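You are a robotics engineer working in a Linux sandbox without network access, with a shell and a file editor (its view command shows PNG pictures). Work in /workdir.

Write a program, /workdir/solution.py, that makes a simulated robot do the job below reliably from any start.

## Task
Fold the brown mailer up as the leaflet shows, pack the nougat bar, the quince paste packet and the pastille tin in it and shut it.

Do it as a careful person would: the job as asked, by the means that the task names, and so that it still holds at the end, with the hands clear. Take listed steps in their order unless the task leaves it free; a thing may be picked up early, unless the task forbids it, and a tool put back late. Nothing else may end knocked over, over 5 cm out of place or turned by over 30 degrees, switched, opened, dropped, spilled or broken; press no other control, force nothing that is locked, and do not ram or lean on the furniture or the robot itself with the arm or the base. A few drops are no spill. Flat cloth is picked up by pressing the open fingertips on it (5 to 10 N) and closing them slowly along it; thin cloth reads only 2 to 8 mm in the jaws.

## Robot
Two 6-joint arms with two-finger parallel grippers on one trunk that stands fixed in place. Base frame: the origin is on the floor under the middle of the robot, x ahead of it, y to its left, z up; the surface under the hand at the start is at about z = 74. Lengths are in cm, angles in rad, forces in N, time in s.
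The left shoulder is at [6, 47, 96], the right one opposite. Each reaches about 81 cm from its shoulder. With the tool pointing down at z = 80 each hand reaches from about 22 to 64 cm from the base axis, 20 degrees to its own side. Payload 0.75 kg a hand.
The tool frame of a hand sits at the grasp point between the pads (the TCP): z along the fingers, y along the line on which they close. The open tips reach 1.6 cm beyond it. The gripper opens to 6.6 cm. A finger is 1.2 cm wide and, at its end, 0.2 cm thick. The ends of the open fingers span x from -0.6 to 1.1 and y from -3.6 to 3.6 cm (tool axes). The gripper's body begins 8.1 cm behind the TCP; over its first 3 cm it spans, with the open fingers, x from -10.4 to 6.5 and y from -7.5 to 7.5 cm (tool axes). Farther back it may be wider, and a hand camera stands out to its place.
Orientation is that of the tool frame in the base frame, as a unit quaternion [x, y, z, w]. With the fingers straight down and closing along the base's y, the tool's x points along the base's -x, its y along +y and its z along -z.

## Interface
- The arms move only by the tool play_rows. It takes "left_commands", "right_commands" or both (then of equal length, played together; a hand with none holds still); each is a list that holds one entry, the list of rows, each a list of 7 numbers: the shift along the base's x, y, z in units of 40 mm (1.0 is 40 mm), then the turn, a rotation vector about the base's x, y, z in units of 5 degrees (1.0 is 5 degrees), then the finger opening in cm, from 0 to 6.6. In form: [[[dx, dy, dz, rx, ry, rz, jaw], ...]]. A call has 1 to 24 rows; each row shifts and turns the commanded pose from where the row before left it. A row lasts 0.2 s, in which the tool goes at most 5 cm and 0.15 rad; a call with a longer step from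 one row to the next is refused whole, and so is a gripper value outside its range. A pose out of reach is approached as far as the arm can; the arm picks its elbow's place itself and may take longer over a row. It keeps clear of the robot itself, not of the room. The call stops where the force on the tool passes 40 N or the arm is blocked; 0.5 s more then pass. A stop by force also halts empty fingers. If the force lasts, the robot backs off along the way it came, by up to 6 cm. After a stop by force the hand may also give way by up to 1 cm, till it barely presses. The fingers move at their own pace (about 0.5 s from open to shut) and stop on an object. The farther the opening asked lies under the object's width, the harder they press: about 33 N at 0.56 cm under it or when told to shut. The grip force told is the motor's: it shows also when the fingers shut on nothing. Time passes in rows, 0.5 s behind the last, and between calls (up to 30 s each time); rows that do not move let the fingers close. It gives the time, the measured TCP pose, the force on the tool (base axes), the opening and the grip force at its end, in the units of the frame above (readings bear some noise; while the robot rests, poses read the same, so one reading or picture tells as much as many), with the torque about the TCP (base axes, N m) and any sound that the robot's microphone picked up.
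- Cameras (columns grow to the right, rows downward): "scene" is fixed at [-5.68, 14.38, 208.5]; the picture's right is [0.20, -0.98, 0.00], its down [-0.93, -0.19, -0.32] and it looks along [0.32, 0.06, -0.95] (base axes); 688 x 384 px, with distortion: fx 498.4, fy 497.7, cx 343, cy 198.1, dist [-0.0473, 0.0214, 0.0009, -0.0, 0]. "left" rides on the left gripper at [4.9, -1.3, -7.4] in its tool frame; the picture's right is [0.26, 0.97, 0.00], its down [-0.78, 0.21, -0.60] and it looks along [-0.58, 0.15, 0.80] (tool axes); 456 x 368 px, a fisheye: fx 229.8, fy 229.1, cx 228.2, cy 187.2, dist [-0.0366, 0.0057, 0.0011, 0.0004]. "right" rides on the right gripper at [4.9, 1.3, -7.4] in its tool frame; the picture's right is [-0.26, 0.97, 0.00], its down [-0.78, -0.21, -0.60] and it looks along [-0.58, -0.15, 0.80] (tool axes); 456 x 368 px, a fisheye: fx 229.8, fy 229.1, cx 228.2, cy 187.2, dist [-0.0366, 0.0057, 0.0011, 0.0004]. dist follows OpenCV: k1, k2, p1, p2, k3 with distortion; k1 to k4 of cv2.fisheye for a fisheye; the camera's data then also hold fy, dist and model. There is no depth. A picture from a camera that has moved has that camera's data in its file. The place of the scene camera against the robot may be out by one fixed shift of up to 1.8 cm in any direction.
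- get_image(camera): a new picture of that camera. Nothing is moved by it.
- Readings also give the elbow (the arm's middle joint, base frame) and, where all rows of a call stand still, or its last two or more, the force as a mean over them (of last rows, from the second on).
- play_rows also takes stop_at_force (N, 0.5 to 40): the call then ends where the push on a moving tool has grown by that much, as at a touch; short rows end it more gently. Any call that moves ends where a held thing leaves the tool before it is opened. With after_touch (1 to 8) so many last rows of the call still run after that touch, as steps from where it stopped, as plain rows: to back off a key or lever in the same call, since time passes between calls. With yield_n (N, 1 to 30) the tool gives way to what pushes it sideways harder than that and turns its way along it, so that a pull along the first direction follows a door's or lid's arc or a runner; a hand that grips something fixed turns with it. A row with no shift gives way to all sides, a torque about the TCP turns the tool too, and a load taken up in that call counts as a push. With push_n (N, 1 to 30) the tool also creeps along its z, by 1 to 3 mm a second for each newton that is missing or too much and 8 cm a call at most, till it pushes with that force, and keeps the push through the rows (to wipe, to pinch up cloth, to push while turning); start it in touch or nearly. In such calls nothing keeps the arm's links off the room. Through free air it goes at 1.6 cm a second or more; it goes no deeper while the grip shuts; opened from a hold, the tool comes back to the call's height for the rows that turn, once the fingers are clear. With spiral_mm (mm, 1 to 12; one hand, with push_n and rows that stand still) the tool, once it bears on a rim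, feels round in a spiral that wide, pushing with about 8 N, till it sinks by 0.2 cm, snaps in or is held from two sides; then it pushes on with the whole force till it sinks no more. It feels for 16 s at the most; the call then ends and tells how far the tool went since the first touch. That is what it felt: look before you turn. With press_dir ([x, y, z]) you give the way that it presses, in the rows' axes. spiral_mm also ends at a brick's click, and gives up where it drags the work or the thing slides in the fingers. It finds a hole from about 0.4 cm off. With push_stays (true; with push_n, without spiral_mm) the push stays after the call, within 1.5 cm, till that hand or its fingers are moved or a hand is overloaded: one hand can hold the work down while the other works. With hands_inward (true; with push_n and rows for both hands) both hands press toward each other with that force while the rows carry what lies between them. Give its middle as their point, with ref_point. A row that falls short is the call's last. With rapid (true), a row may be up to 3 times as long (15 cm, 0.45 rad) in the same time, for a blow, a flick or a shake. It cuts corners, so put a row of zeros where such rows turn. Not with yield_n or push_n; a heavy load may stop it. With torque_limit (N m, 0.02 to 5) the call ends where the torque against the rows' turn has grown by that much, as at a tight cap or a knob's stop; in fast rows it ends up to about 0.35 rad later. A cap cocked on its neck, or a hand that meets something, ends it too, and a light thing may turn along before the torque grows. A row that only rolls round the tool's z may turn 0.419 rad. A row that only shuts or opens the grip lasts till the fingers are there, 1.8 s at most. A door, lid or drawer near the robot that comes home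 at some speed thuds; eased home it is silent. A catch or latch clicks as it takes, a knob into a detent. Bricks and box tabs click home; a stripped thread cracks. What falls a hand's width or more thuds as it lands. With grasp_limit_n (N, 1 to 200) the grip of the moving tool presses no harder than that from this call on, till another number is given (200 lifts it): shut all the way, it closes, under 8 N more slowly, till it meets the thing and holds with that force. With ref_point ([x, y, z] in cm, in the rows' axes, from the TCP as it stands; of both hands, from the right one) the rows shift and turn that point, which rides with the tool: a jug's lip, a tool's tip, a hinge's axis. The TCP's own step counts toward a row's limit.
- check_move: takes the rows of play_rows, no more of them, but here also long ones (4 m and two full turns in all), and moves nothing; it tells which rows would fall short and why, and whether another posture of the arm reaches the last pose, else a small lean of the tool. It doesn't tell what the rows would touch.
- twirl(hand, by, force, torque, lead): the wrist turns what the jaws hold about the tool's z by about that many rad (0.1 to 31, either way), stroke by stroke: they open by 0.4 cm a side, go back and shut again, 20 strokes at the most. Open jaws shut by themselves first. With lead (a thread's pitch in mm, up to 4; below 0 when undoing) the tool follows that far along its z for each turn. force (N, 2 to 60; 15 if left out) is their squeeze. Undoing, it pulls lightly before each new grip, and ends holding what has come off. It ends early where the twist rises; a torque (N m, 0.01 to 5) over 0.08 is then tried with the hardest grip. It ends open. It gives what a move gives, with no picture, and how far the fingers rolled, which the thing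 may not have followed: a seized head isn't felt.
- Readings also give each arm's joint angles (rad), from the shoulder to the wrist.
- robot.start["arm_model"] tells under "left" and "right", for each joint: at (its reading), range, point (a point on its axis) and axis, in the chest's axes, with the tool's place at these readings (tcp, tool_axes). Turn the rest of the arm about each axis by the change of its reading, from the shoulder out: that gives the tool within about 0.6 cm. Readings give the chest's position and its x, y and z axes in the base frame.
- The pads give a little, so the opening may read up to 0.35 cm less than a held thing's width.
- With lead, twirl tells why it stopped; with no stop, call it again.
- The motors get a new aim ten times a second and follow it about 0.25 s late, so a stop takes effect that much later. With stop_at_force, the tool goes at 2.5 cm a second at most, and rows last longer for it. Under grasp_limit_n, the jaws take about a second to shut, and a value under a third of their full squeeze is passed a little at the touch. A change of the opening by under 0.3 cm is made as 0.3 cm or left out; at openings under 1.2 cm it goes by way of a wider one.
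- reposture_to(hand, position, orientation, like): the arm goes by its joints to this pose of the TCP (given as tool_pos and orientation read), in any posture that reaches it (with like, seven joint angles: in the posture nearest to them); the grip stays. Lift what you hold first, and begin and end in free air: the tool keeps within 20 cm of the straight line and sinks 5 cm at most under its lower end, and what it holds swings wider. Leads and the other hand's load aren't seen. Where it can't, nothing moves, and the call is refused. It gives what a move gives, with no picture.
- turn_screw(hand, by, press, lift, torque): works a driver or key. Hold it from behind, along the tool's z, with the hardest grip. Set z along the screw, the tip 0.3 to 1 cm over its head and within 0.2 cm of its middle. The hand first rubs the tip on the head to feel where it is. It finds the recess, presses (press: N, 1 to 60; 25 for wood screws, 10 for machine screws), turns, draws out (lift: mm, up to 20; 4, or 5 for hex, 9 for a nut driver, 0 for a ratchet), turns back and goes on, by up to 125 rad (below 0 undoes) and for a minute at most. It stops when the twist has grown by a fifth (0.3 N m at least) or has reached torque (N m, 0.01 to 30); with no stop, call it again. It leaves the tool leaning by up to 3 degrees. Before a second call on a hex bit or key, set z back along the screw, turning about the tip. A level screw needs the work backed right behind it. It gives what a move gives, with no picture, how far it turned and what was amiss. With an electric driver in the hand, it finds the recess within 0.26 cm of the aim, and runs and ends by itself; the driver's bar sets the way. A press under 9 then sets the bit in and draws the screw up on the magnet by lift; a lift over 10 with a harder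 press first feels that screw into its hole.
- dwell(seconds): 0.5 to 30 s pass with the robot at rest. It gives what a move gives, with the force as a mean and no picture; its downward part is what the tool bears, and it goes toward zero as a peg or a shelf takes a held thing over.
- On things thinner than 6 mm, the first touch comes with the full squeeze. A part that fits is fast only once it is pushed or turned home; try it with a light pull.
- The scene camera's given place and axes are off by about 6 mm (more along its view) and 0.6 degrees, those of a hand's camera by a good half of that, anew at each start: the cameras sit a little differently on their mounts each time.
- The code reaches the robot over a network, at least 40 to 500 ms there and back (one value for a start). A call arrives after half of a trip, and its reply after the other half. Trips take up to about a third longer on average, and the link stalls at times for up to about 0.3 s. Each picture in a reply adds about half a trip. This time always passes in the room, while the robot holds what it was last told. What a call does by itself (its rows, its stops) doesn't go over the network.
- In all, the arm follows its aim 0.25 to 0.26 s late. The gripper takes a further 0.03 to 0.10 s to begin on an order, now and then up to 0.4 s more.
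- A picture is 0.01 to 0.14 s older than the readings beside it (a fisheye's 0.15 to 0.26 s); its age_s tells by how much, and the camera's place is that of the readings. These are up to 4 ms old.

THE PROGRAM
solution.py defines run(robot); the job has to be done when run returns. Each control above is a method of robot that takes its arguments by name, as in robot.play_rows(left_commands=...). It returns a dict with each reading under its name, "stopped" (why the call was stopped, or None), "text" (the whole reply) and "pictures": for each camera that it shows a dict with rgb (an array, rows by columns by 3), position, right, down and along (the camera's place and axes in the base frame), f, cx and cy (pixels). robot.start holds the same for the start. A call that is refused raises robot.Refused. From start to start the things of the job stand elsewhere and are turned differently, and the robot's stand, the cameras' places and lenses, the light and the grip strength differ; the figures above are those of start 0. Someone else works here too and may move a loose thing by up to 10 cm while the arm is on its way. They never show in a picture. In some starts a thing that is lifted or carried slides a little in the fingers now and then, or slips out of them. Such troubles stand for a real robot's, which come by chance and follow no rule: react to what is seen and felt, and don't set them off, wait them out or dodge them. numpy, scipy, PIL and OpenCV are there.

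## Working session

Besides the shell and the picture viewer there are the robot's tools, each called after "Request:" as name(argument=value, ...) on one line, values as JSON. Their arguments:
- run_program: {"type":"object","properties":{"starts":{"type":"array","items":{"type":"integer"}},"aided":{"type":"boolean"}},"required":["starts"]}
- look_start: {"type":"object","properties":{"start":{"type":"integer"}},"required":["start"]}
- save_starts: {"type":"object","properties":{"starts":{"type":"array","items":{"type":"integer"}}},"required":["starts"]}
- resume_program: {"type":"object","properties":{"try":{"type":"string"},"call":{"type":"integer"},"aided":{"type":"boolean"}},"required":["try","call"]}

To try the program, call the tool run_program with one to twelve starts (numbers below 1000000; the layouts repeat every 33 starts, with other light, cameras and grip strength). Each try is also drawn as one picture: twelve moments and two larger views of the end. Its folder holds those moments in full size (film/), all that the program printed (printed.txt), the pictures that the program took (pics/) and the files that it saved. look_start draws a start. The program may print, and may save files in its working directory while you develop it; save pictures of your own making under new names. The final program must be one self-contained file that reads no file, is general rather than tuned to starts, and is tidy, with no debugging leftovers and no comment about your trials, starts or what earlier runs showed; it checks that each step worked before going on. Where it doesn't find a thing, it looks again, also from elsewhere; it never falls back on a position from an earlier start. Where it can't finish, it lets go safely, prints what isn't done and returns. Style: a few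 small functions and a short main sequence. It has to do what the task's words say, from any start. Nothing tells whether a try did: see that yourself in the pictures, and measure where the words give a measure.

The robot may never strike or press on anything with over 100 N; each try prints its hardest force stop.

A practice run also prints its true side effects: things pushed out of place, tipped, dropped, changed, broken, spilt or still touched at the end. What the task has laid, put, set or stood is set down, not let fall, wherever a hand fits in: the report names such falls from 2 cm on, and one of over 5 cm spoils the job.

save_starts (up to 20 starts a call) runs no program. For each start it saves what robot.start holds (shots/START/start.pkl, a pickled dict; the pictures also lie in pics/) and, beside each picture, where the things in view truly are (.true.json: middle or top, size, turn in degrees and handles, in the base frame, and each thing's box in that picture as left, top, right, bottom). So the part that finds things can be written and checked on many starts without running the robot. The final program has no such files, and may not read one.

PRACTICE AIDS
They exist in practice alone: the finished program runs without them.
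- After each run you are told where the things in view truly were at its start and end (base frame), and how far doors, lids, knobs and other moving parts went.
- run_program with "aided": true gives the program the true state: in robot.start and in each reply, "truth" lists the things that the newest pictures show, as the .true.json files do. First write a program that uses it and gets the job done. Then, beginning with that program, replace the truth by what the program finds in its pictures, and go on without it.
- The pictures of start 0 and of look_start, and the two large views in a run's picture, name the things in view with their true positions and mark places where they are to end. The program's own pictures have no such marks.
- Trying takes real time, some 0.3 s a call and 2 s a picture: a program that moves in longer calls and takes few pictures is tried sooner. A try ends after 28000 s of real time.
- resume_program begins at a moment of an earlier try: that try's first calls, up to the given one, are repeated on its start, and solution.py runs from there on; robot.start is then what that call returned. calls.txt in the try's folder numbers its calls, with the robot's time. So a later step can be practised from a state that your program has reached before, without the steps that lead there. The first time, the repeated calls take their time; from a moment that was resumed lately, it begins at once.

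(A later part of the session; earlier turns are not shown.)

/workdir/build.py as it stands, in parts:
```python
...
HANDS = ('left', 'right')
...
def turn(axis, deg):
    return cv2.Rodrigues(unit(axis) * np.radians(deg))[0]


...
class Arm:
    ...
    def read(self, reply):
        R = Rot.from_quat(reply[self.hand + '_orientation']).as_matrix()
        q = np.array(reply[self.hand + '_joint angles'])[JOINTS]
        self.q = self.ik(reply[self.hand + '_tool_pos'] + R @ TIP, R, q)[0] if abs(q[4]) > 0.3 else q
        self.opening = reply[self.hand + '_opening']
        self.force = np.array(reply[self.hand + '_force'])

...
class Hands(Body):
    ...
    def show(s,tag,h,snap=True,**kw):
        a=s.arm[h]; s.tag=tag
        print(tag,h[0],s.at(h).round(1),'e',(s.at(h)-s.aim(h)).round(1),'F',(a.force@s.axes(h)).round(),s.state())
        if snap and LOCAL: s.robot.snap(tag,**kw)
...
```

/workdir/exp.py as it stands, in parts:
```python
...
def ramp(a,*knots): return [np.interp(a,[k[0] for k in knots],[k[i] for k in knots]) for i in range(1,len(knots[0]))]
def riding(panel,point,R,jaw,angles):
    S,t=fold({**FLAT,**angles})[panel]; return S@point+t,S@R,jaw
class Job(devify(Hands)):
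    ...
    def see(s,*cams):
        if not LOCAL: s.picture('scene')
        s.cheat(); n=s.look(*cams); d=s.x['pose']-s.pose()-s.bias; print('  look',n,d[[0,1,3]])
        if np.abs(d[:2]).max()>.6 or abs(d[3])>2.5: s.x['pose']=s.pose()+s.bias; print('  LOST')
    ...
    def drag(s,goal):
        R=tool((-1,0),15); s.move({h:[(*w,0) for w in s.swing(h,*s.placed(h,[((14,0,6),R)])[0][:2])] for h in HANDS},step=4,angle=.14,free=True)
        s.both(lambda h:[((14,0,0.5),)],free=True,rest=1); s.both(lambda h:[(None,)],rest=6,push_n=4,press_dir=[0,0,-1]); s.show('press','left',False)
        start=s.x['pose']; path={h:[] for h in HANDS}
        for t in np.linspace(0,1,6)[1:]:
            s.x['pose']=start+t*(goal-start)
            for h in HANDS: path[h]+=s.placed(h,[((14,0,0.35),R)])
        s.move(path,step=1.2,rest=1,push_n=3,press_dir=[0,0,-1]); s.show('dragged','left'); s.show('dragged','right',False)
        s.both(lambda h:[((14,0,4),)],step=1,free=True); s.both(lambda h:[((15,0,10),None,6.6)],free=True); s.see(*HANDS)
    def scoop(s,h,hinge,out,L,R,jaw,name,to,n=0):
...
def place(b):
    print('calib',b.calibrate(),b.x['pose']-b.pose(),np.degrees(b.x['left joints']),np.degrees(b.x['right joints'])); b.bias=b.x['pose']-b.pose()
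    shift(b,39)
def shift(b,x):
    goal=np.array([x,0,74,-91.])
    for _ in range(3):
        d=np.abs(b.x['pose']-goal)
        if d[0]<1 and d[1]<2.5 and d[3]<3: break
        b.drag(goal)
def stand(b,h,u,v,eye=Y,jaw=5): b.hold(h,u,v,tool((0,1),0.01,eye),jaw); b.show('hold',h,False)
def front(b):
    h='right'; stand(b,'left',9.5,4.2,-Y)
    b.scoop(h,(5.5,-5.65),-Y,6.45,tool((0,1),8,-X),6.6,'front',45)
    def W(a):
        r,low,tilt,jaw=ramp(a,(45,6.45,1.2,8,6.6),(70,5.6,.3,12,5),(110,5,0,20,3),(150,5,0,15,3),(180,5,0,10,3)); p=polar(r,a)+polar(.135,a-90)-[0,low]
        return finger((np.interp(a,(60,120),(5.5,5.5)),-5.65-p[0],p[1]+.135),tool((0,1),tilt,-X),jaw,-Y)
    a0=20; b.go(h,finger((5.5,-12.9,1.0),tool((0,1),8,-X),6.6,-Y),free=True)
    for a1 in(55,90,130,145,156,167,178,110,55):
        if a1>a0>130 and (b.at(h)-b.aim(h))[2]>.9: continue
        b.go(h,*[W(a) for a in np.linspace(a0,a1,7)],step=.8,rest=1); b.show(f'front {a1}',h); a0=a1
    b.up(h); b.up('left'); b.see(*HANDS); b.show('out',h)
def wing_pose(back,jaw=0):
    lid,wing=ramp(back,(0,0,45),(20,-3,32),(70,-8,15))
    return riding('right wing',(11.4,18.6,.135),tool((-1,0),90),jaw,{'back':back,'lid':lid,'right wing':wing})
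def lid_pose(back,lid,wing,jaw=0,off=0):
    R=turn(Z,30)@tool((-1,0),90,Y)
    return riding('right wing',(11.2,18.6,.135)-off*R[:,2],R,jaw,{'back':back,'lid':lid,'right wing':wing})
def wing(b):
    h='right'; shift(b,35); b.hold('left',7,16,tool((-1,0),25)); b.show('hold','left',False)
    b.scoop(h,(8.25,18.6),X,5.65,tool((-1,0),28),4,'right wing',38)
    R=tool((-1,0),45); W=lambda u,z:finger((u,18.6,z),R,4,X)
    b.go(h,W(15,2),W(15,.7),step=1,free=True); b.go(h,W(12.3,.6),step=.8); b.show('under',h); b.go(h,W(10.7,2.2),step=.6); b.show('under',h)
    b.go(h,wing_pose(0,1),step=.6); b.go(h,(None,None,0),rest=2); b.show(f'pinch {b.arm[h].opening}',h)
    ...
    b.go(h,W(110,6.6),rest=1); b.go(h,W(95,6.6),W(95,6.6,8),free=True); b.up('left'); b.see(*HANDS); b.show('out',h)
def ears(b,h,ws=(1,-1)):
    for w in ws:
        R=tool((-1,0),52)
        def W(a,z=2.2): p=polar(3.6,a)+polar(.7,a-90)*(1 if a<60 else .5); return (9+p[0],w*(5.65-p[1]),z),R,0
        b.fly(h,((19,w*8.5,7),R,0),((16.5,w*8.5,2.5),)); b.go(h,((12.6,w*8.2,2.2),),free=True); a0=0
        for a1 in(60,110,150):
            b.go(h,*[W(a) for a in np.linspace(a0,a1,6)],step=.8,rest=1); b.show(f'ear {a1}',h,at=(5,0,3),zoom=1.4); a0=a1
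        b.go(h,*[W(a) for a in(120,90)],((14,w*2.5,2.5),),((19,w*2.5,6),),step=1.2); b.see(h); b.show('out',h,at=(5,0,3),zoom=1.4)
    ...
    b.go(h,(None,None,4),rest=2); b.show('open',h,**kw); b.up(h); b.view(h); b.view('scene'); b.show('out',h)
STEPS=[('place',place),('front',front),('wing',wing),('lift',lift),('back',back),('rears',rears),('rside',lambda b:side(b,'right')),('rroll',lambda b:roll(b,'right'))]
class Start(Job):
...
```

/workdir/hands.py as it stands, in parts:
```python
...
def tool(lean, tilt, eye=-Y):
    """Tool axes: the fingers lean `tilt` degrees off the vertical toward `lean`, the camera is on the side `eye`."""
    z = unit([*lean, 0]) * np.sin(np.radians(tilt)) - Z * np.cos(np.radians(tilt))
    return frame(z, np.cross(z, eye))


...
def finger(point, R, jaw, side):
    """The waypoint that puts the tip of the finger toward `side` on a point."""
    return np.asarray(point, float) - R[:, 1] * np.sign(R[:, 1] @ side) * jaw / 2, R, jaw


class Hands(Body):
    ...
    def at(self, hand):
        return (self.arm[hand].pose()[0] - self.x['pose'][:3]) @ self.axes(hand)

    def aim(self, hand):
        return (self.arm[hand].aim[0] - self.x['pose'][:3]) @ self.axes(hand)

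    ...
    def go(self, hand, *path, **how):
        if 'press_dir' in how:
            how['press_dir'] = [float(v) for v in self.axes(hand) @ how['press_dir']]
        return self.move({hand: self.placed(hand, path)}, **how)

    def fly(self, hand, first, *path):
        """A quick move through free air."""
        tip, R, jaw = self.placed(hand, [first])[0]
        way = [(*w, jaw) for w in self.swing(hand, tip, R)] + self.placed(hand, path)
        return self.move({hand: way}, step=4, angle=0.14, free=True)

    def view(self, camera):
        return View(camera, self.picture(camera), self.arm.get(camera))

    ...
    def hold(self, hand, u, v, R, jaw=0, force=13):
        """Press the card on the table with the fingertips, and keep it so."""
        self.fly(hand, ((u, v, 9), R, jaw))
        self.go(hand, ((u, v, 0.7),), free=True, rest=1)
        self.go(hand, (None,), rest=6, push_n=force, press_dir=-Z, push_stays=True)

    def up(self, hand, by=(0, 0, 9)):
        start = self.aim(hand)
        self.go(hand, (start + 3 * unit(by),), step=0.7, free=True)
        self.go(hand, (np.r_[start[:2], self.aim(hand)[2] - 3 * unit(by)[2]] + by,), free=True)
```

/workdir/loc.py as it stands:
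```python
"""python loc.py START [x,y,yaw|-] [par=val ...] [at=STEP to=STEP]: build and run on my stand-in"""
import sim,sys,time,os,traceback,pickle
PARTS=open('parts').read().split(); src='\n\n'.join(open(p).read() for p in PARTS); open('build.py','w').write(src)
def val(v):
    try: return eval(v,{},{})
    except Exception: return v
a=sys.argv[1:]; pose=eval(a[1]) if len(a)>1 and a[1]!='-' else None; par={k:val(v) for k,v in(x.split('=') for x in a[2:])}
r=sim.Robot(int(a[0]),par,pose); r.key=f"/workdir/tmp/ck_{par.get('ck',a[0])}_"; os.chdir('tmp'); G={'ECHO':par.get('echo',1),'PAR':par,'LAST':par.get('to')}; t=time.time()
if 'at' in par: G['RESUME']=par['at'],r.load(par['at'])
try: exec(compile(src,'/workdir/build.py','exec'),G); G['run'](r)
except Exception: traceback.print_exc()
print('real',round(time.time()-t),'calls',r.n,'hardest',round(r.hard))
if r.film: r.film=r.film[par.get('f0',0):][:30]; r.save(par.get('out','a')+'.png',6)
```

View /workdir/tmp/a.png

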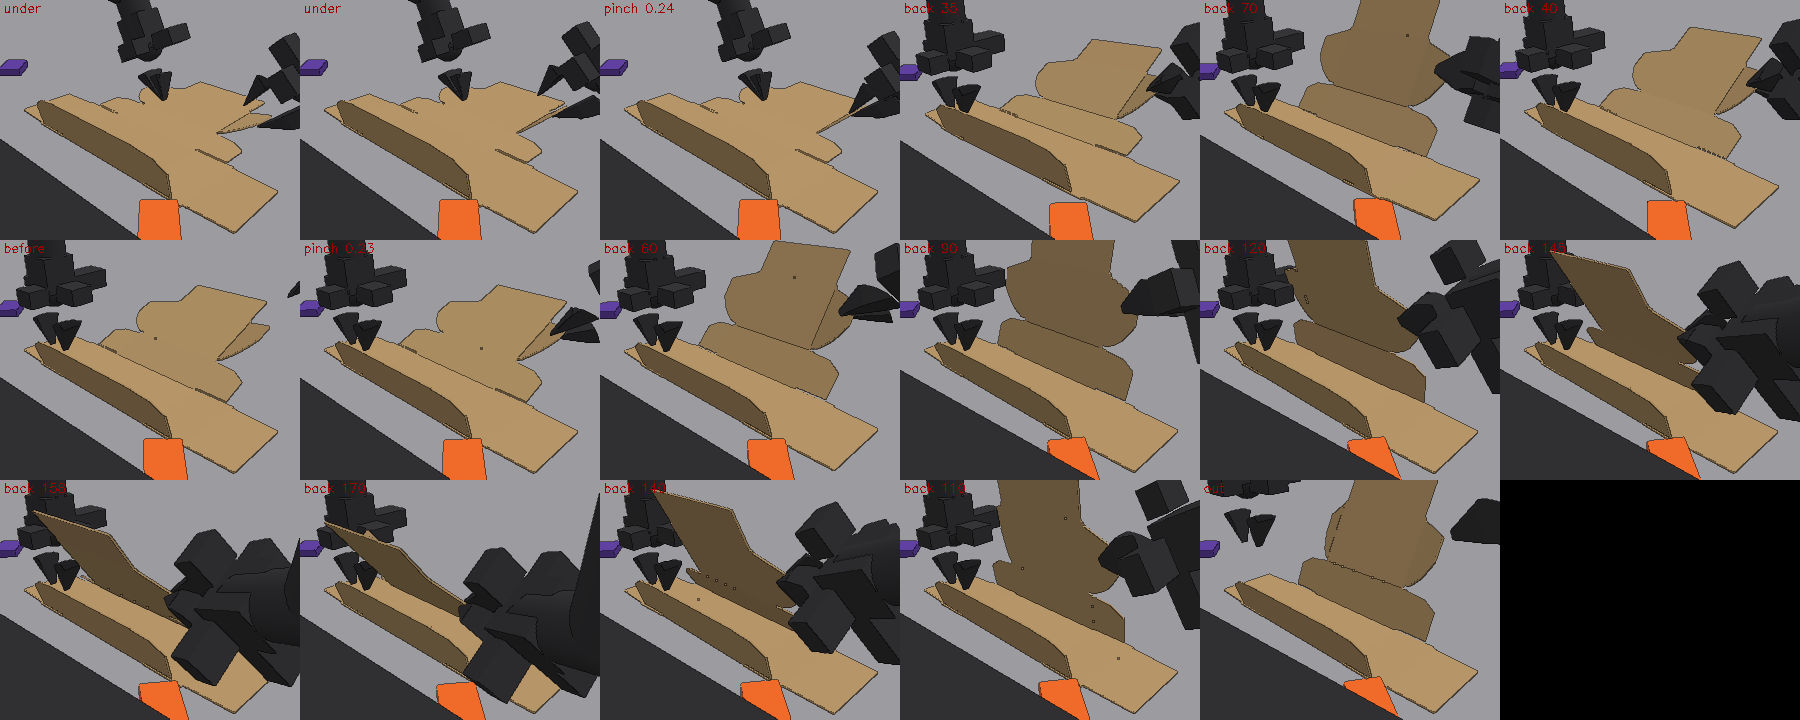

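```bash
cd /workdir; python - <<'E'
s=open('exp.py').read()
a=s.index("def wing_pose"); b=s.index("def ears")
s=s[:a]+'''def lid_pose(back,jaw=None,off=0):
    lid,wing,pitch,gap,ahead=ramp(back,(0,0,38,-3,2.5,0),(20,3,30,8,2,0),(50,4,25,24,2,0),(80,4,22,30,2,0),(120,3,15,30,2,0),(140,-22,5,30,0,.7),(175,-55,-3,30,0,1.5))
    R=turn(Z,pitch)@tool((-1,0),90,Y); jaw=gap if jaw is None else jaw
    p,R,_=riding('right wing',(11.3,18.6,.135)-off*R[:,2]+Z*min(jaw,2.5)/2,R,jaw,{'back':back,'lid':lid,'right wing':wing})
    return p-ahead*Y,R,jaw
def wing(b):
    h='right'; b.hold('left',7,16,tool((-1,0),25)); b.show('hold','left',False)
    b.scoop(h,(8.25,18.6),X,5.65,tool((-1,0),28),4,'right wing',38)
def back(b):
    h='right'; b.up('left',(3,-4,7)); b.hold('left',7.5,-6,tool((-1,0),33,X),5); b.show('hold','left',False)
    R=lid_pose(0)[1]; W=lambda u,z:finger((u,18.6,z),R,4,X)
    b.go(h,((17,17,9),),free=True); b.fly(h,W(17,6),W(15.2,1.5)); b.see(h); b.go(h,W(15,.7),step=1,free=True); b.go(h,W(12,.6),step=.8); b.show('under',h); b.go(h,lid_pose(0),step=.6); b.show('under',h); a0=0
    for a1 in(30,60,90,120):
        b.go(h,*[lid_pose(a) for a in np.linspace(a0,a1,6)[1:]],step=1.2,rest=1); b.show(f'back {a1}',h); a0=a1
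    b.go(h,lid_pose(120,0),step=.5,rest=2); b.show(f'pinch {b.arm[h].opening}',h); b.up('left',(9,-1,5))
def over(b):
    h='right'; a0=120
    for a1 in(140,150,160,172,140,115):
        if a1>a0>130 and (b.at(h)-b.aim(h))[2]>1: continue
        b.go(h,*[lid_pose(a,0) for a in np.linspace(a0,a1,6)[1:]],step=1,rest=1); b.show(f'back {a1}',h); a0=a1
        if a1==160: b.view('left'); b.view('scene')
    b.go(h,(None,None,6.6),rest=1); b.go(h,lid_pose(85,6.6),lid_pose(75,6.6,9),free=True); b.see(*HANDS); b.show('out',h)
'''+s[b:]
s=s.replace("    shift(b,39)\n","    shift(b,35)\n")
s=s.replace("h='right'; stand(b,'left',9.5,4.2,-Y)","h='right'; shift(b,39); stand(b,'left',9.5,3,lean=7)")
s=s.replace("def stand(b,h,u,v,eye=Y,jaw=5): b.hold(h,u,v,tool((0,1),0.01,eye),jaw)","def stand(b,h,u,v,eye=Y,jaw=5,lean=.01): b.hold(h,u,v,tool((0,1),lean,eye),jaw)")
s=s.replace("('front',front),('wing',wing),('lift',lift),('back',back),","('wing',wing),('back',back),('over',over),('front',front),")
s=s.replace("R=tool((-1,0),15); s.move","R=tool((-1,0.35),18); s.move").replace("(14,0,6),R)","(14,0,7),R)")
open('exp.py','w').write(s)
E
python loc.py 6 - to=front f0=3 2>&1 | cut -c1-150 | grep -v "^rise\|^ease\|^in \|^down\|^press\|^drag"
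```

```text
== place call 0 t 0
calib 1121 [0.04 0.26 0.   0.36] [ 0.09  0.13 -0.3   0.01  1.33  1.01] [ 0.43  0.93 -0.76  0.23  0.56 -0.86]
  look 606 [ 0.11  0.08 -0.  ]
== wing call 19 t 28.1
hold l [ 6.9 16.1  0.4] e [-0.1  0.1  0. ] F [ 15. -22.  19.] box[0.  0.1 0.3] 
  look 363 [ 0.01 -0.07 -0.38]
  look 374 [ 0.03 -0.11 -0.38]
off r [13.4 18.8  3.4] e [-0.  0.  0.] F [-1. -1.  6.] box[ 0.  -0.1 -0.4] Rw=22
== back call 36 t 55.1
hold l [ 7.  -5.8  0.6] e [-0.5  0.2  0. ] F [12. -7. 21.] box[ 0.2  0.1 -1.7] Rw=21
  look 539 [ 0.04 -0.14 -0.04]
under r [10.8 18.6  2.2] e [-0. -0.  0.] F [  8. -14.   8.] box[ 0.  -0.1 -0. ] Rw=21
under r [10.  18.7  2.9] e [ 0.1  0.1 -0.1] F [ 2.  1. -6.] box[-0.2 -0.3 -1.1] B=2 Rw=30
back 30 r [10.6 15.4  8.7] e [ 0.1  0.  -0.2] F [-3. 14. -7.] box[-0.1 -0.2 -0.8]t1 B=25 lid=6 Rw=31
back 60 r [10.8  9.9 12.4] e [ 0.1  0.2 -0.1] F [-2. 13. -6.] box[-0.1 -0.2 -0.5]t1 B=54 lid=6 Rw=32
back 90 r [10.8  3.4 12.9] e [ 0.1  0.1 -0. ] F [-3. 12. -8.] box[ 0.  -0.1  0.1]t1 B=83 lid=7 Rw=34
   !! call 53: left rail touches left wing
back 120 r [10.8 -2.3 10.7] e [-0.1  0.3  0.5] F [ 1.  6. 14.] box[0.4 0.2 2.7] B=103 lid=9 Rw=46 Lw=-9
   !! call 54: left rail touches left wing
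   !! call 54: left d405 touches tuck
pinch 0.23 r [11.7 -0.9 11. ] e [0.5 0.8 0.3] F [ 7. -1. -9.] box[ 0.2 -0.   1.6]t1 B=104 lid=20 tuck=-3 Rw=20 Lw=-35
== over call 56 t 96.9
back 140 r [11.  -3.  10.7] e [-0.3  0.3  0.8] F [ 0. -2. -6.] box[  5.3  -0.7 -11.5] B=104 lid=18 Rw=19 Lw=-18
back 150 r [10.8 -3.8 10.1] e [-0.5  0.3  1.1] F [ 1.  2. 11.] box[  6.8  -0.6 -20.2] B=110 lid=15 Rw=24 Lw=-18
back 140 r [11.1 -3.2 10.2] e [-0.2  0.1  0.3] F [ -1.  -2. -11.] box[  7.1  -0.3 -21. ]t2 B=104 lid=20 Ro=2 Rfe=2 Rw=25 Lw=-18
back 115 r [11.1 -0.9 11.4] e [-0.1 -0.   0.1] F [ -1.  -3. -11.] box[  5.    0.1 -16.4]t3 F=3 B=92 lid=24 Rw=27 Lw=-18
  look 149 [  4.62   1.01 -14.25]
  LOST
out r [18.8  6.6 18.1] e [-0.  0.  0.] F [-5. 11. -7.] box[0. 0. 0.] B=56 lid=14 Rw=26 Lw=-18
== front call 65 t 108.9
  look 968 [ 0.19  0.01 -0.01]
hold l [9.4 3.  0.4] e [-0.1  0.   0. ] F [12. -9. 19.] box[ 0.1  0.  -0. ] B=51 lid=13 Rw=26 Lw=-18
  look 411 [-0.04 -0.07 -0.24]
  look 402 [-0.02 -0.   -0.27]
off r [  3.8 -12.    2.9] e [-0.  0. -0.] F [2. 1. 7.] box[-0.  -0.  -0.3] F=17 B=50 lid=13 Rw=26 Lw=-18
front 55 r [ 6.  -6.8  4.3] e [ 0.5 -0.5 -0.4] F [ 1. -4. -7.] box[-0.6 -0.  -3. ]t2 F=38 B=50 lid=13 Lo=2 Rw=26 Lw=-18
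front 90 r [ 5.7 -4.   5.9] e [ 0.2 -0.2  0. ] F [-1. -2. -4.] box[-1.5 -0.  -6.3] F=68 B=50 lid=13 Rw=26 Lw=-18
front 130 r [ 5.8 -1.4  4.4] e [ 0.3 -0.3 -0.2] F [ 13. -14.   6.] box[ -3.1  -0.1 -13.3] F=73 B=50 lid=13 Rw=26 Lw=-18
   !! call 99: hands near
front 145 r [ 5.7 -0.5  3.5] e [ 0.2 -0.3 -0. ] F [ 11. -14.   6.] box[ -3.5  -0.2 -15.3] F=76 B=50 lid=13 Rw=26 Lw=-18
front 156 r [5.6 0.1 2.7] e [ 0.1 -0.2  0. ] F [ 11. -14.   6.] box[ -3.8  -0.2 -16.3] F=77 B=50 lid=13 Rw=26 Lw=-18
front 167 r [5.5 0.4 1.8] e [ 0.  -0.2  0.1] F [ 11. -15.   6.] box[ -3.9  -0.3 -16.7] F=79 B=50 lid=13 Rw=26 Lw=-18
   !! call 102: hands near
front 178 r [5.5 0.6 0.8] e [-0.  -0.2  0.1] F [ 11. -15.   6.] box[ -3.9  -0.3 -16.8] F=80 B=51 lid=13 Rw=26 Lw=-18
front 110 r [ 5.7 -2.7  5.3] e [ 0.2 -0.1 -0.1] F [-10.  10.  -5.] box[ -4.1  -0.3 -17.9]t2 F=53 B=51 lid=13 Lo=2 Rw=26 Lw=-18
front 55 r [ 5.6 -6.2  4.7] e [0.1 0.1 0. ] F [ 2. -2.  6.] box[ -4.1  -0.3 -17.9] F=44 B=51 lid=13 Rw=26 Lw=-18
  look 144 [ -1.5   -0.53 -12.02]
  LOST
out r [  2.2 -11.5  13.7] e [0.1 0.  0. ] F [-1.  2. -6.] box[0. 0. 0.] F=43 B=51 lid=13 Rw=26 Lw=-18
== rears call 111 t 199.1
time 199.1
real 97 calls 111 hardest 33
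```

```bash
cd /workdir && ls -la
```

```text
total 268
drwxr-xr-x  7 agent agent  4096 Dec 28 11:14 .
drwxr-xr-x 22 root  root   4096 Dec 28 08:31 ..
-rw-r--r--  1 agent agent 36925 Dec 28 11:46 build.py
-rw-r--r--  1 agent agent  1001 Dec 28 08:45 cam.py
-rw-r--r--  1 agent agent  1150 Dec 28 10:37 comp.py
-rw-r--r--  1 agent agent  4077 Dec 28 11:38 dev.py
-rw-r--r--  1 agent agent  7229 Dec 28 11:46 exp.py
-rw-r--r--  1 agent agent  7366 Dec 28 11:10 exp2.py
-rw-r--r--  1 agent agent  7243 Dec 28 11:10 exp_.py
-rw-r--r--  1 agent agent  2221 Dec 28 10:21 fake.py
-rw-r--r--  1 agent agent  1373 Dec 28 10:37 fing.py
-rw-r--r--  1 agent agent  2953 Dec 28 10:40 fing2.py
-rw-r--r--  1 agent agent   730 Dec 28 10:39 fing3.py
-rw-r--r--  1 agent agent  1262 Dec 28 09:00 fitfric.py
-rw-r--r--  1 agent agent  1026 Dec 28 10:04 fitk.py
-rw-r--r--  1 agent agent  4374 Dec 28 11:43 hands.py
-rw-r--r--  1 agent agent   977 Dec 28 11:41 jt.py
-rw-r--r--  1 agent agent  1212 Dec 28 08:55 kin.py
-rw-r--r--  1 agent agent  4313 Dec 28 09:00 lib0.py
-rw-r--r--  1 agent agent   944 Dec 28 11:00 loc.py
-rw-r--r--  1 agent agent  2344 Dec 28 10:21 log.txt
-rw-r--r--  1 agent agent   692 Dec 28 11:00 mk.py
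-rw-r--r--  1 agent agent   759 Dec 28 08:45 mont.py
-rw-r--r--  1 agent agent  9343 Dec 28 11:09 motion.py
-rw-r--r--  1 agent agent    43 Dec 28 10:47 parts
drwxr-xr-x  2 agent agent  4096 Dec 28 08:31 pics
-rw-r--r--  1 agent agent  3422 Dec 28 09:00 pnp.py
-rw-r--r--  1 agent agent  2392 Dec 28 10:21 prim.py
drwxr-xr-x 24 agent agent  4096 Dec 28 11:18 runs
drwxr-xr-x 35 agent agent  4096 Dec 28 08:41 shots
-rw-r--r--  1 agent agent 15920 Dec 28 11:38 sim.py
-rw-r--r--  1 agent agent 36583 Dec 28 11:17 solution.py
drwxr-xr-x  3 agent agent  4096 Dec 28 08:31 start0
drwxr-xr-x  2 agent agent  4096 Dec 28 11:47 tmp
-rw-r--r--  1 agent agent   615 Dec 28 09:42 top.py
-rw-r--r--  1 agent agent 11894 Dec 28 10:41 vision.py
-rw-r--r--  1 agent agent  1791 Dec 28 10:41 vt.py
```

```bash
cd /workdir && cat parts && cat motion.py && cat hands.py
```

```text
motion.py vision.py hands.py dev.py exp.py
import numpy as np
import cv2
from scipy.optimize import least_squares
from scipy.spatial.transform import Rotation as Rot

X, Y, Z = np.eye(3)
HANDS = ('left', 'right')
JOINTS = [0, 1, 3, 4, 5, 6]                 # the readings list one joint that is fixed
TIP = np.array([0.4, 0.0, 1.55])            # middle of the fingers' ends, in tool axes
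SLACK = np.array([0.003, 0.016, 0.008, 0.002, 0.005, 0.002])   # lag of each joint by friction, rad


class Failed(Exception):
    pass


def unit(v):
    return np.asarray(v, float) / np.linalg.norm(v)


def turn(axis, deg):
    return cv2.Rodrigues(unit(axis) * np.radians(deg))[0]


def frame(z, y):
    z = unit(z)
    y = unit(y - z * np.dot(y, z))
    return np.column_stack([np.cross(y, z), y, z])


def rotvec(R):
    return Rot.from_matrix(R).as_rotvec()


class Arm:
    """Kinematics of one arm, and what it was last told."""

    def __init__(self, start, hand):
        model, chest = start['arm_model'][hand], np.array(start['chest position'])
        self.q0 = np.array(model['at'])[JOINTS]
        self.range = np.array(model['range'])[JOINTS]
        self.points = np.array(model['point'])[JOINTS] + chest
        self.axes = np.array([unit(model['axis'][j]) for j in JOINTS])
        self.cross = [np.cross(np.eye(3), a) for a in self.axes]
        self.R0 = Rot.from_matrix(np.array(model['tool_axes']).T).as_matrix()
        self.tip0 = np.array(model['tcp']) + chest + self.R0 @ TIP
        self.hand = hand
        self.zero = np.zeros(6)             # true joint angles less their readings
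        self.sag = np.zeros(6)              # command less reading, apart from friction
        self.way = np.zeros(6)              # the way each joint last turned
        self.crept = False                  # force control has shifted the command
        self.read(start)
        self.told = self.q.copy()
        self.aim = self.pose()
        self.jaw = min(6.6, self.opening)

    def read(self, reply):
        R = Rot.from_quat(reply[self.hand + '_orientation']).as_matrix()
        q = np.array(reply[self.hand + '_joint angles'])[JOINTS]
        self.q = self.ik(reply[self.hand + '_tool_pos'] + R @ TIP, R, q)[0] if abs(q[4]) > 0.3 else q
        self.opening = reply[self.hand + '_opening']
        self.force = np.array(reply[self.hand + '_force'])

    def fk(self, q):
        R, t, points, axes = np.eye(3), np.zeros(3), [], []
        for a, K, p, d in zip(self.axes, self.cross, self.points, q - self.q0):
            points.append(R @ p + t)
            axes.append(R @ a)
            step = np.eye(3) + np.sin(d) * K + (1 - np.cos(d)) * K @ K
            t, R = t + R @ (p - step @ p), R @ step
        tip, axes = R @ self.tip0 + t, np.array(axes)
        return tip, R @ self.R0, np.vstack([np.cross(axes, tip - np.array(points)).T, axes.T])

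    def ik(self, tip, R, q):
        for _ in range(60):
            p, S, J = self.fk(q)
            miss = np.r_[tip - p, 20 * rotvec(R @ S.T)]
            if np.abs(miss).max() < 2e-3:
                break
            J[3:] *= 20
            d = np.linalg.solve(J.T @ J + 0.05 * np.eye(6), J.T @ miss)
            q = q + d * min(1, 0.3 / np.abs(d).max())
        return q, np.abs(miss).max()

    def posture(self, tip, R):
        """Joint angles for a pose, with the wrist bent the usual way; None if it is out of reach."""
        for roll, spin in ((0, 0), (0, 2), (0, -2), (1.5, -1), (-1.5, 1)):
            q, miss = self.ik(tip, R, np.array([0.8 if self.hand == 'right' else -0.8, 0.5, 1.3, roll, 1.2, spin]))
            if q[4] < 0:
                q = q * [1, 1, 1, 1, -1, 1] + [0, 0, 0, np.pi, 0, np.pi]
            q = (q + np.pi) % (2 * np.pi) - np.pi
            if miss < 0.1 and self.allows(q, 0.03):
                return q
        return None

    def allows(self, q, margin=0):
        return np.all(q - self.zero > self.range[:, 0] + margin) and np.all(q - self.zero < self.range[:, 1] - margin)

    def pose(self):
        return self.fk(self.q + self.zero)[:2]

    def follow(self, shift):
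        """Book a shift of the command that force control has made."""
        tip, R, _ = self.fk(self.told)
        self.told, self.aim = self.ik(tip + shift, R, self.told)[0], (self.aim[0] + shift, self.aim[1])

    def commands(self, poses, lead=True):
        """Joint commands that lead the soft, rubbing joints through these true poses."""
        q, mark, out = self.q + self.zero, self.q + self.zero, []
        for tip, R, _ in poses:
            q, miss = self.ik(tip, R, q)
            if miss > 0.3 or not self.allows(q):
                raise Failed(f'the {self.hand} hand cannot reach {np.round(tip)} {miss:.1f} {q.round(2)}')
            moved = (np.abs(q - mark) > 0.003) & lead
            self.way = np.where(moved, np.sign(q - mark), self.way)
            mark = np.where(moved, q, mark)
            out.append((q - self.zero + self.sag + SLACK * self.way, self.way))
        return out


def spread(paths, step, angle):
    """Cut the hands' paths of (tip, R, jaw) into common steps."""
    n = max(map(len, paths.values()))
    paths = {h: p + [p[-1]] * (n - len(p)) for h, p in paths.items()}
    out = {h: [] for h in paths}
    for k in range(1, n):
        legs = {h: (p[k][0] - p[k - 1][0], rotvec(p[k][1] @ p[k - 1][1].T)) for h, p in paths.items()}
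        m = int(max(max(np.linalg.norm(d) / step, np.linalg.norm(w) / angle) for d, w in legs.values()) + 0.999) or 1
        for h, (d, w) in legs.items():
            tip, R, jaw = paths[h][k - 1]
            out[h] += [(tip + d * t, Rot.from_rotvec(w * t).as_matrix() @ R, jaw * (1 - t) + paths[h][k][2] * t)
                       for t in np.arange(1, m + 1) / m]
    return out


class Body:
    """Both arms, moved by the true poses of their fingertips."""

    def __init__(self, robot):
        self.robot = robot
        self.arm = {h: Arm(robot.start, h) for h in HANDS}
        self.heard = ''

    def note(self, reply):
        for arm in self.arm.values():
            arm.read(reply)
        self.heard += reply['text']

    def move(self, paths, step=2.5, angle=0.11, rest=0, free=False, lead=True, **force):
        """Take each hand through its waypoints (tip, R, jaw); None or a missing item stays as it was."""
        full = {}
        for h, path in paths.items():
            full[h] = [(*self.arm[h].aim, self.arm[h].jaw)]
            for point in path:
                point = tuple(point) + (None,) * (3 - len(point))
                full[h].append(tuple(a if b is None else b for a, b in zip(full[h][-1], point)))
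        poses = {h: p + p[-1:] * rest for h, p in spread(full, step, angle).items()}
        plan = {h: self.arm[h].commands(p, lead) for h, p in poses.items()}
        before = {h: self.arm[h].q for h in paths}
        rows = {h: self.rows(self.arm[h], plan[h], poses[h]) for h in paths}
        for k in range(0, len(next(iter(rows.values()))), 24):
            reply = self.robot.play_rows(**{h + '_commands': [r[k:k + 24]] for h, r in rows.items()}, **force)
            self.note(reply)
            if reply['stopped'] or 'out of reach' in reply['text']:
                for h in paths:
                    arm = self.arm[h]
                    arm.told, arm.aim, arm.way = arm.q.copy(), arm.pose(), np.zeros(6)
                    arm.crept = False
                print('STOP', reply['stopped'] or [v for k, v in reply.items() if 'reach' in k])
                return False
        for h in paths:
            arm = self.arm[h]
            arm.told, arm.aim, arm.jaw = plan[h][-1][0], poses[h][-1][:2], poses[h][-1][2]
            off = arm.pose()[0] - arm.aim[0]
            if 'push_n' in force:
                arm.follow(unit(force['press_dir']) * (off @ unit(force['press_dir'])))
                arm.crept = True
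            elif free and arm.crept:
                arm.follow(off)
                arm.crept = False
            elif free:
                lag = arm.told - arm.q
                sliding = (arm.q - before[h]) * arm.way > 0.002
                arm.sag = np.where(sliding, lag - SLACK * arm.way, np.clip(arm.sag, lag - SLACK, lag + SLACK))
        return True

    def swing(self, hand, tip, R):
        """Waypoints to a pose by way of the joints, so that the wrist turns the way it can."""
        arm = self.arm[hand]
        q0, q1 = arm.q + arm.zero, arm.posture(tip, R)
        if q1 is None:
            raise Failed(f'the {hand} hand cannot reach {np.round(tip)}')
        path = []
        for t in np.linspace(0, 1, int(np.abs(q1 - q0).max() / 0.1) + 2)[1:]:
            p, S, _ = arm.fk(q0 + t * (q1 - q0))
            path.append((np.r_[p[:2], max(p[2], arm.aim[0][2] * (1 - t) + tip[2] * t)], S))
        return path

    @staticmethod
    def rows(arm, plan, poses):
        rows, (p0, R0, _) = [], arm.fk(arm.told)
        for (q, _), (_, _, jaw) in zip(plan, poses):
            p, R, _ = arm.fk(q)
            shift, spin = (p - R @ TIP) - (p0 - R0 @ TIP), rotvec(R @ R0.T)
            cut = min(1, 4.9 / (np.linalg.norm(shift) + 1e-9), 0.148 / (np.linalg.norm(spin) + 1e-9))
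            rows.append([float(v) for v in (*shift * cut / 4, *np.degrees(spin) * cut / 5, np.clip(jaw, 0, 6.6))])
            R1 = Rot.from_rotvec(spin * cut).as_matrix() @ R0
            p0, R0 = p0 - R0 @ TIP + shift * cut + R1 @ TIP, R1
        return rows
SIDE = {'left': -1, 'right': 1}
OTHER = {'left': 'right', 'right': 'left'}


def tool(lean, tilt, eye=-Y):
    """Tool axes: the fingers lean `tilt` degrees off the vertical toward `lean`, the camera is on the side `eye`."""
    z = unit([*lean, 0]) * np.sin(np.radians(tilt)) - Z * np.cos(np.radians(tilt))
    return frame(z, np.cross(z, eye))


def polar(r, deg):
    return r * np.array([np.cos(np.radians(deg)), np.sin(np.radians(deg))])


def finger(point, R, jaw, side):
    """The waypoint that puts the tip of the finger toward `side` on a point."""
    return np.asarray(point, float) - R[:, 1] * np.sign(R[:, 1] @ side) * jaw / 2, R, jaw


class Hands(Body):
    """Moves in the mailer's frame. Points are given for the right hand, and mirrored for the left."""

    def __init__(self, robot):
        super().__init__(robot)
        self.x = unknown()
        for hand, arm in self.arm.items():
            self.x[hand + ' mount'] = camera_mount([View(hand, robot.start['pictures'][hand], arm)])

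    def axes(self, hand):
        return turn(Z, self.x['pose'][3]) * [SIDE[hand], 1, 1]

    def at(self, hand):
        return (self.arm[hand].pose()[0] - self.x['pose'][:3]) @ self.axes(hand)

    def aim(self, hand):
        return (self.arm[hand].aim[0] - self.x['pose'][:3]) @ self.axes(hand)

    def placed(self, hand, path):
        B, out = self.axes(hand), []
        for p, R, jaw in (tuple(w) + (None,) * (3 - len(w)) for w in path):
            out.append((None if p is None else self.x['pose'][:3] + B @ p,
                        None if R is None else B @ R * [1, SIDE[hand], 1], jaw))
        return out

    def go(self, hand, *path, **how):
        if 'press_dir' in how:
            how['press_dir'] = [float(v) for v in self.axes(hand) @ how['press_dir']]
        return self.move({hand: self.placed(hand, path)}, **how)

    def fly(self, hand, first, *path):
        """A quick move through free air."""
        tip, R, jaw = self.placed(hand, [first])[0]
        way = [(*w, jaw) for w in self.swing(hand, tip, R)] + self.placed(hand, path)
        return self.move({hand: way}, step=4, angle=0.14, free=True)

    def view(self, camera):
        return View(camera, self.picture(camera), self.arm.get(camera))

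    def picture(self, camera):
        return self.robot.get_image(camera=camera)['pictures'][camera]

    def look(self, *hands, creases={}):
        """Find the mailer again: roughly from above, then closely with these hands' cameras."""
        views = [self.view(c) for c in ('scene', *hands)]
        self.x, _ = fit(views[:1], self.x, {'pose': [2, 2, 0.001, 6]}, (12, 7, 4, 2.5))
        self.x, support = fit(views, self.x, {'pose': [0.5, 0.5, 0.001, 1.5], **creases}, (8, 4, 2.5))
        return support

    def calibrate(self):
        """Find the joints' offsets from pictures of the flat blank."""
        views = []
        for point, R in (((13, -3, 12), tool((-1, 0), 5)), ((17, 6, 7), tool((-1, 0), 40)),
                         ((14, 0, 10), tool((-1, 0.5), 15, (1, 0, 0)))):
            self.move({h: [(*w, 6.6) for w in self.swing(h, *self.placed(h, [(point, R)])[0][:2])] for h in HANDS},
                      step=4, angle=0.14, rest=1, free=True)
            views += [self.view(h) for h in HANDS]
        for hand in HANDS:
            self.x[hand + ' mount'] = camera_mount([v for v in views if v.name == hand])
        self.x, support = fit(views, self.x, {'pose': [1, 1, 0.001, 2], 'left joints': 0.03, 'right joints': 0.03},
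                              (30, 20, 12, 6, 3, 2.5))
        for hand, arm in self.arm.items():
            arm.zero = self.x[hand + ' joints']
            arm.aim = arm.pose()
        self.x, _ = fit([self.view('scene')], self.x, {'scene': [1.3, 1.3, 1.3, 0.01, 0.01, 0.01]}, (16, 10, 6, 3, 2.5))
        return support

    def hold(self, hand, u, v, R, jaw=0, force=13):
        """Press the card on the table with the fingertips, and keep it so."""
        self.fly(hand, ((u, v, 9), R, jaw))
        self.go(hand, ((u, v, 0.7),), free=True, rest=1)
        self.go(hand, (None,), rest=6, push_n=force, press_dir=-Z, push_stays=True)

    def up(self, hand, by=(0, 0, 9)):
        start = self.aim(hand)
        self.go(hand, (start + 3 * unit(by),), step=0.7, free=True)
        self.go(hand, (np.r_[start[:2], self.aim(hand)[2] - 3 * unit(by)[2]] + by,), free=True)
```

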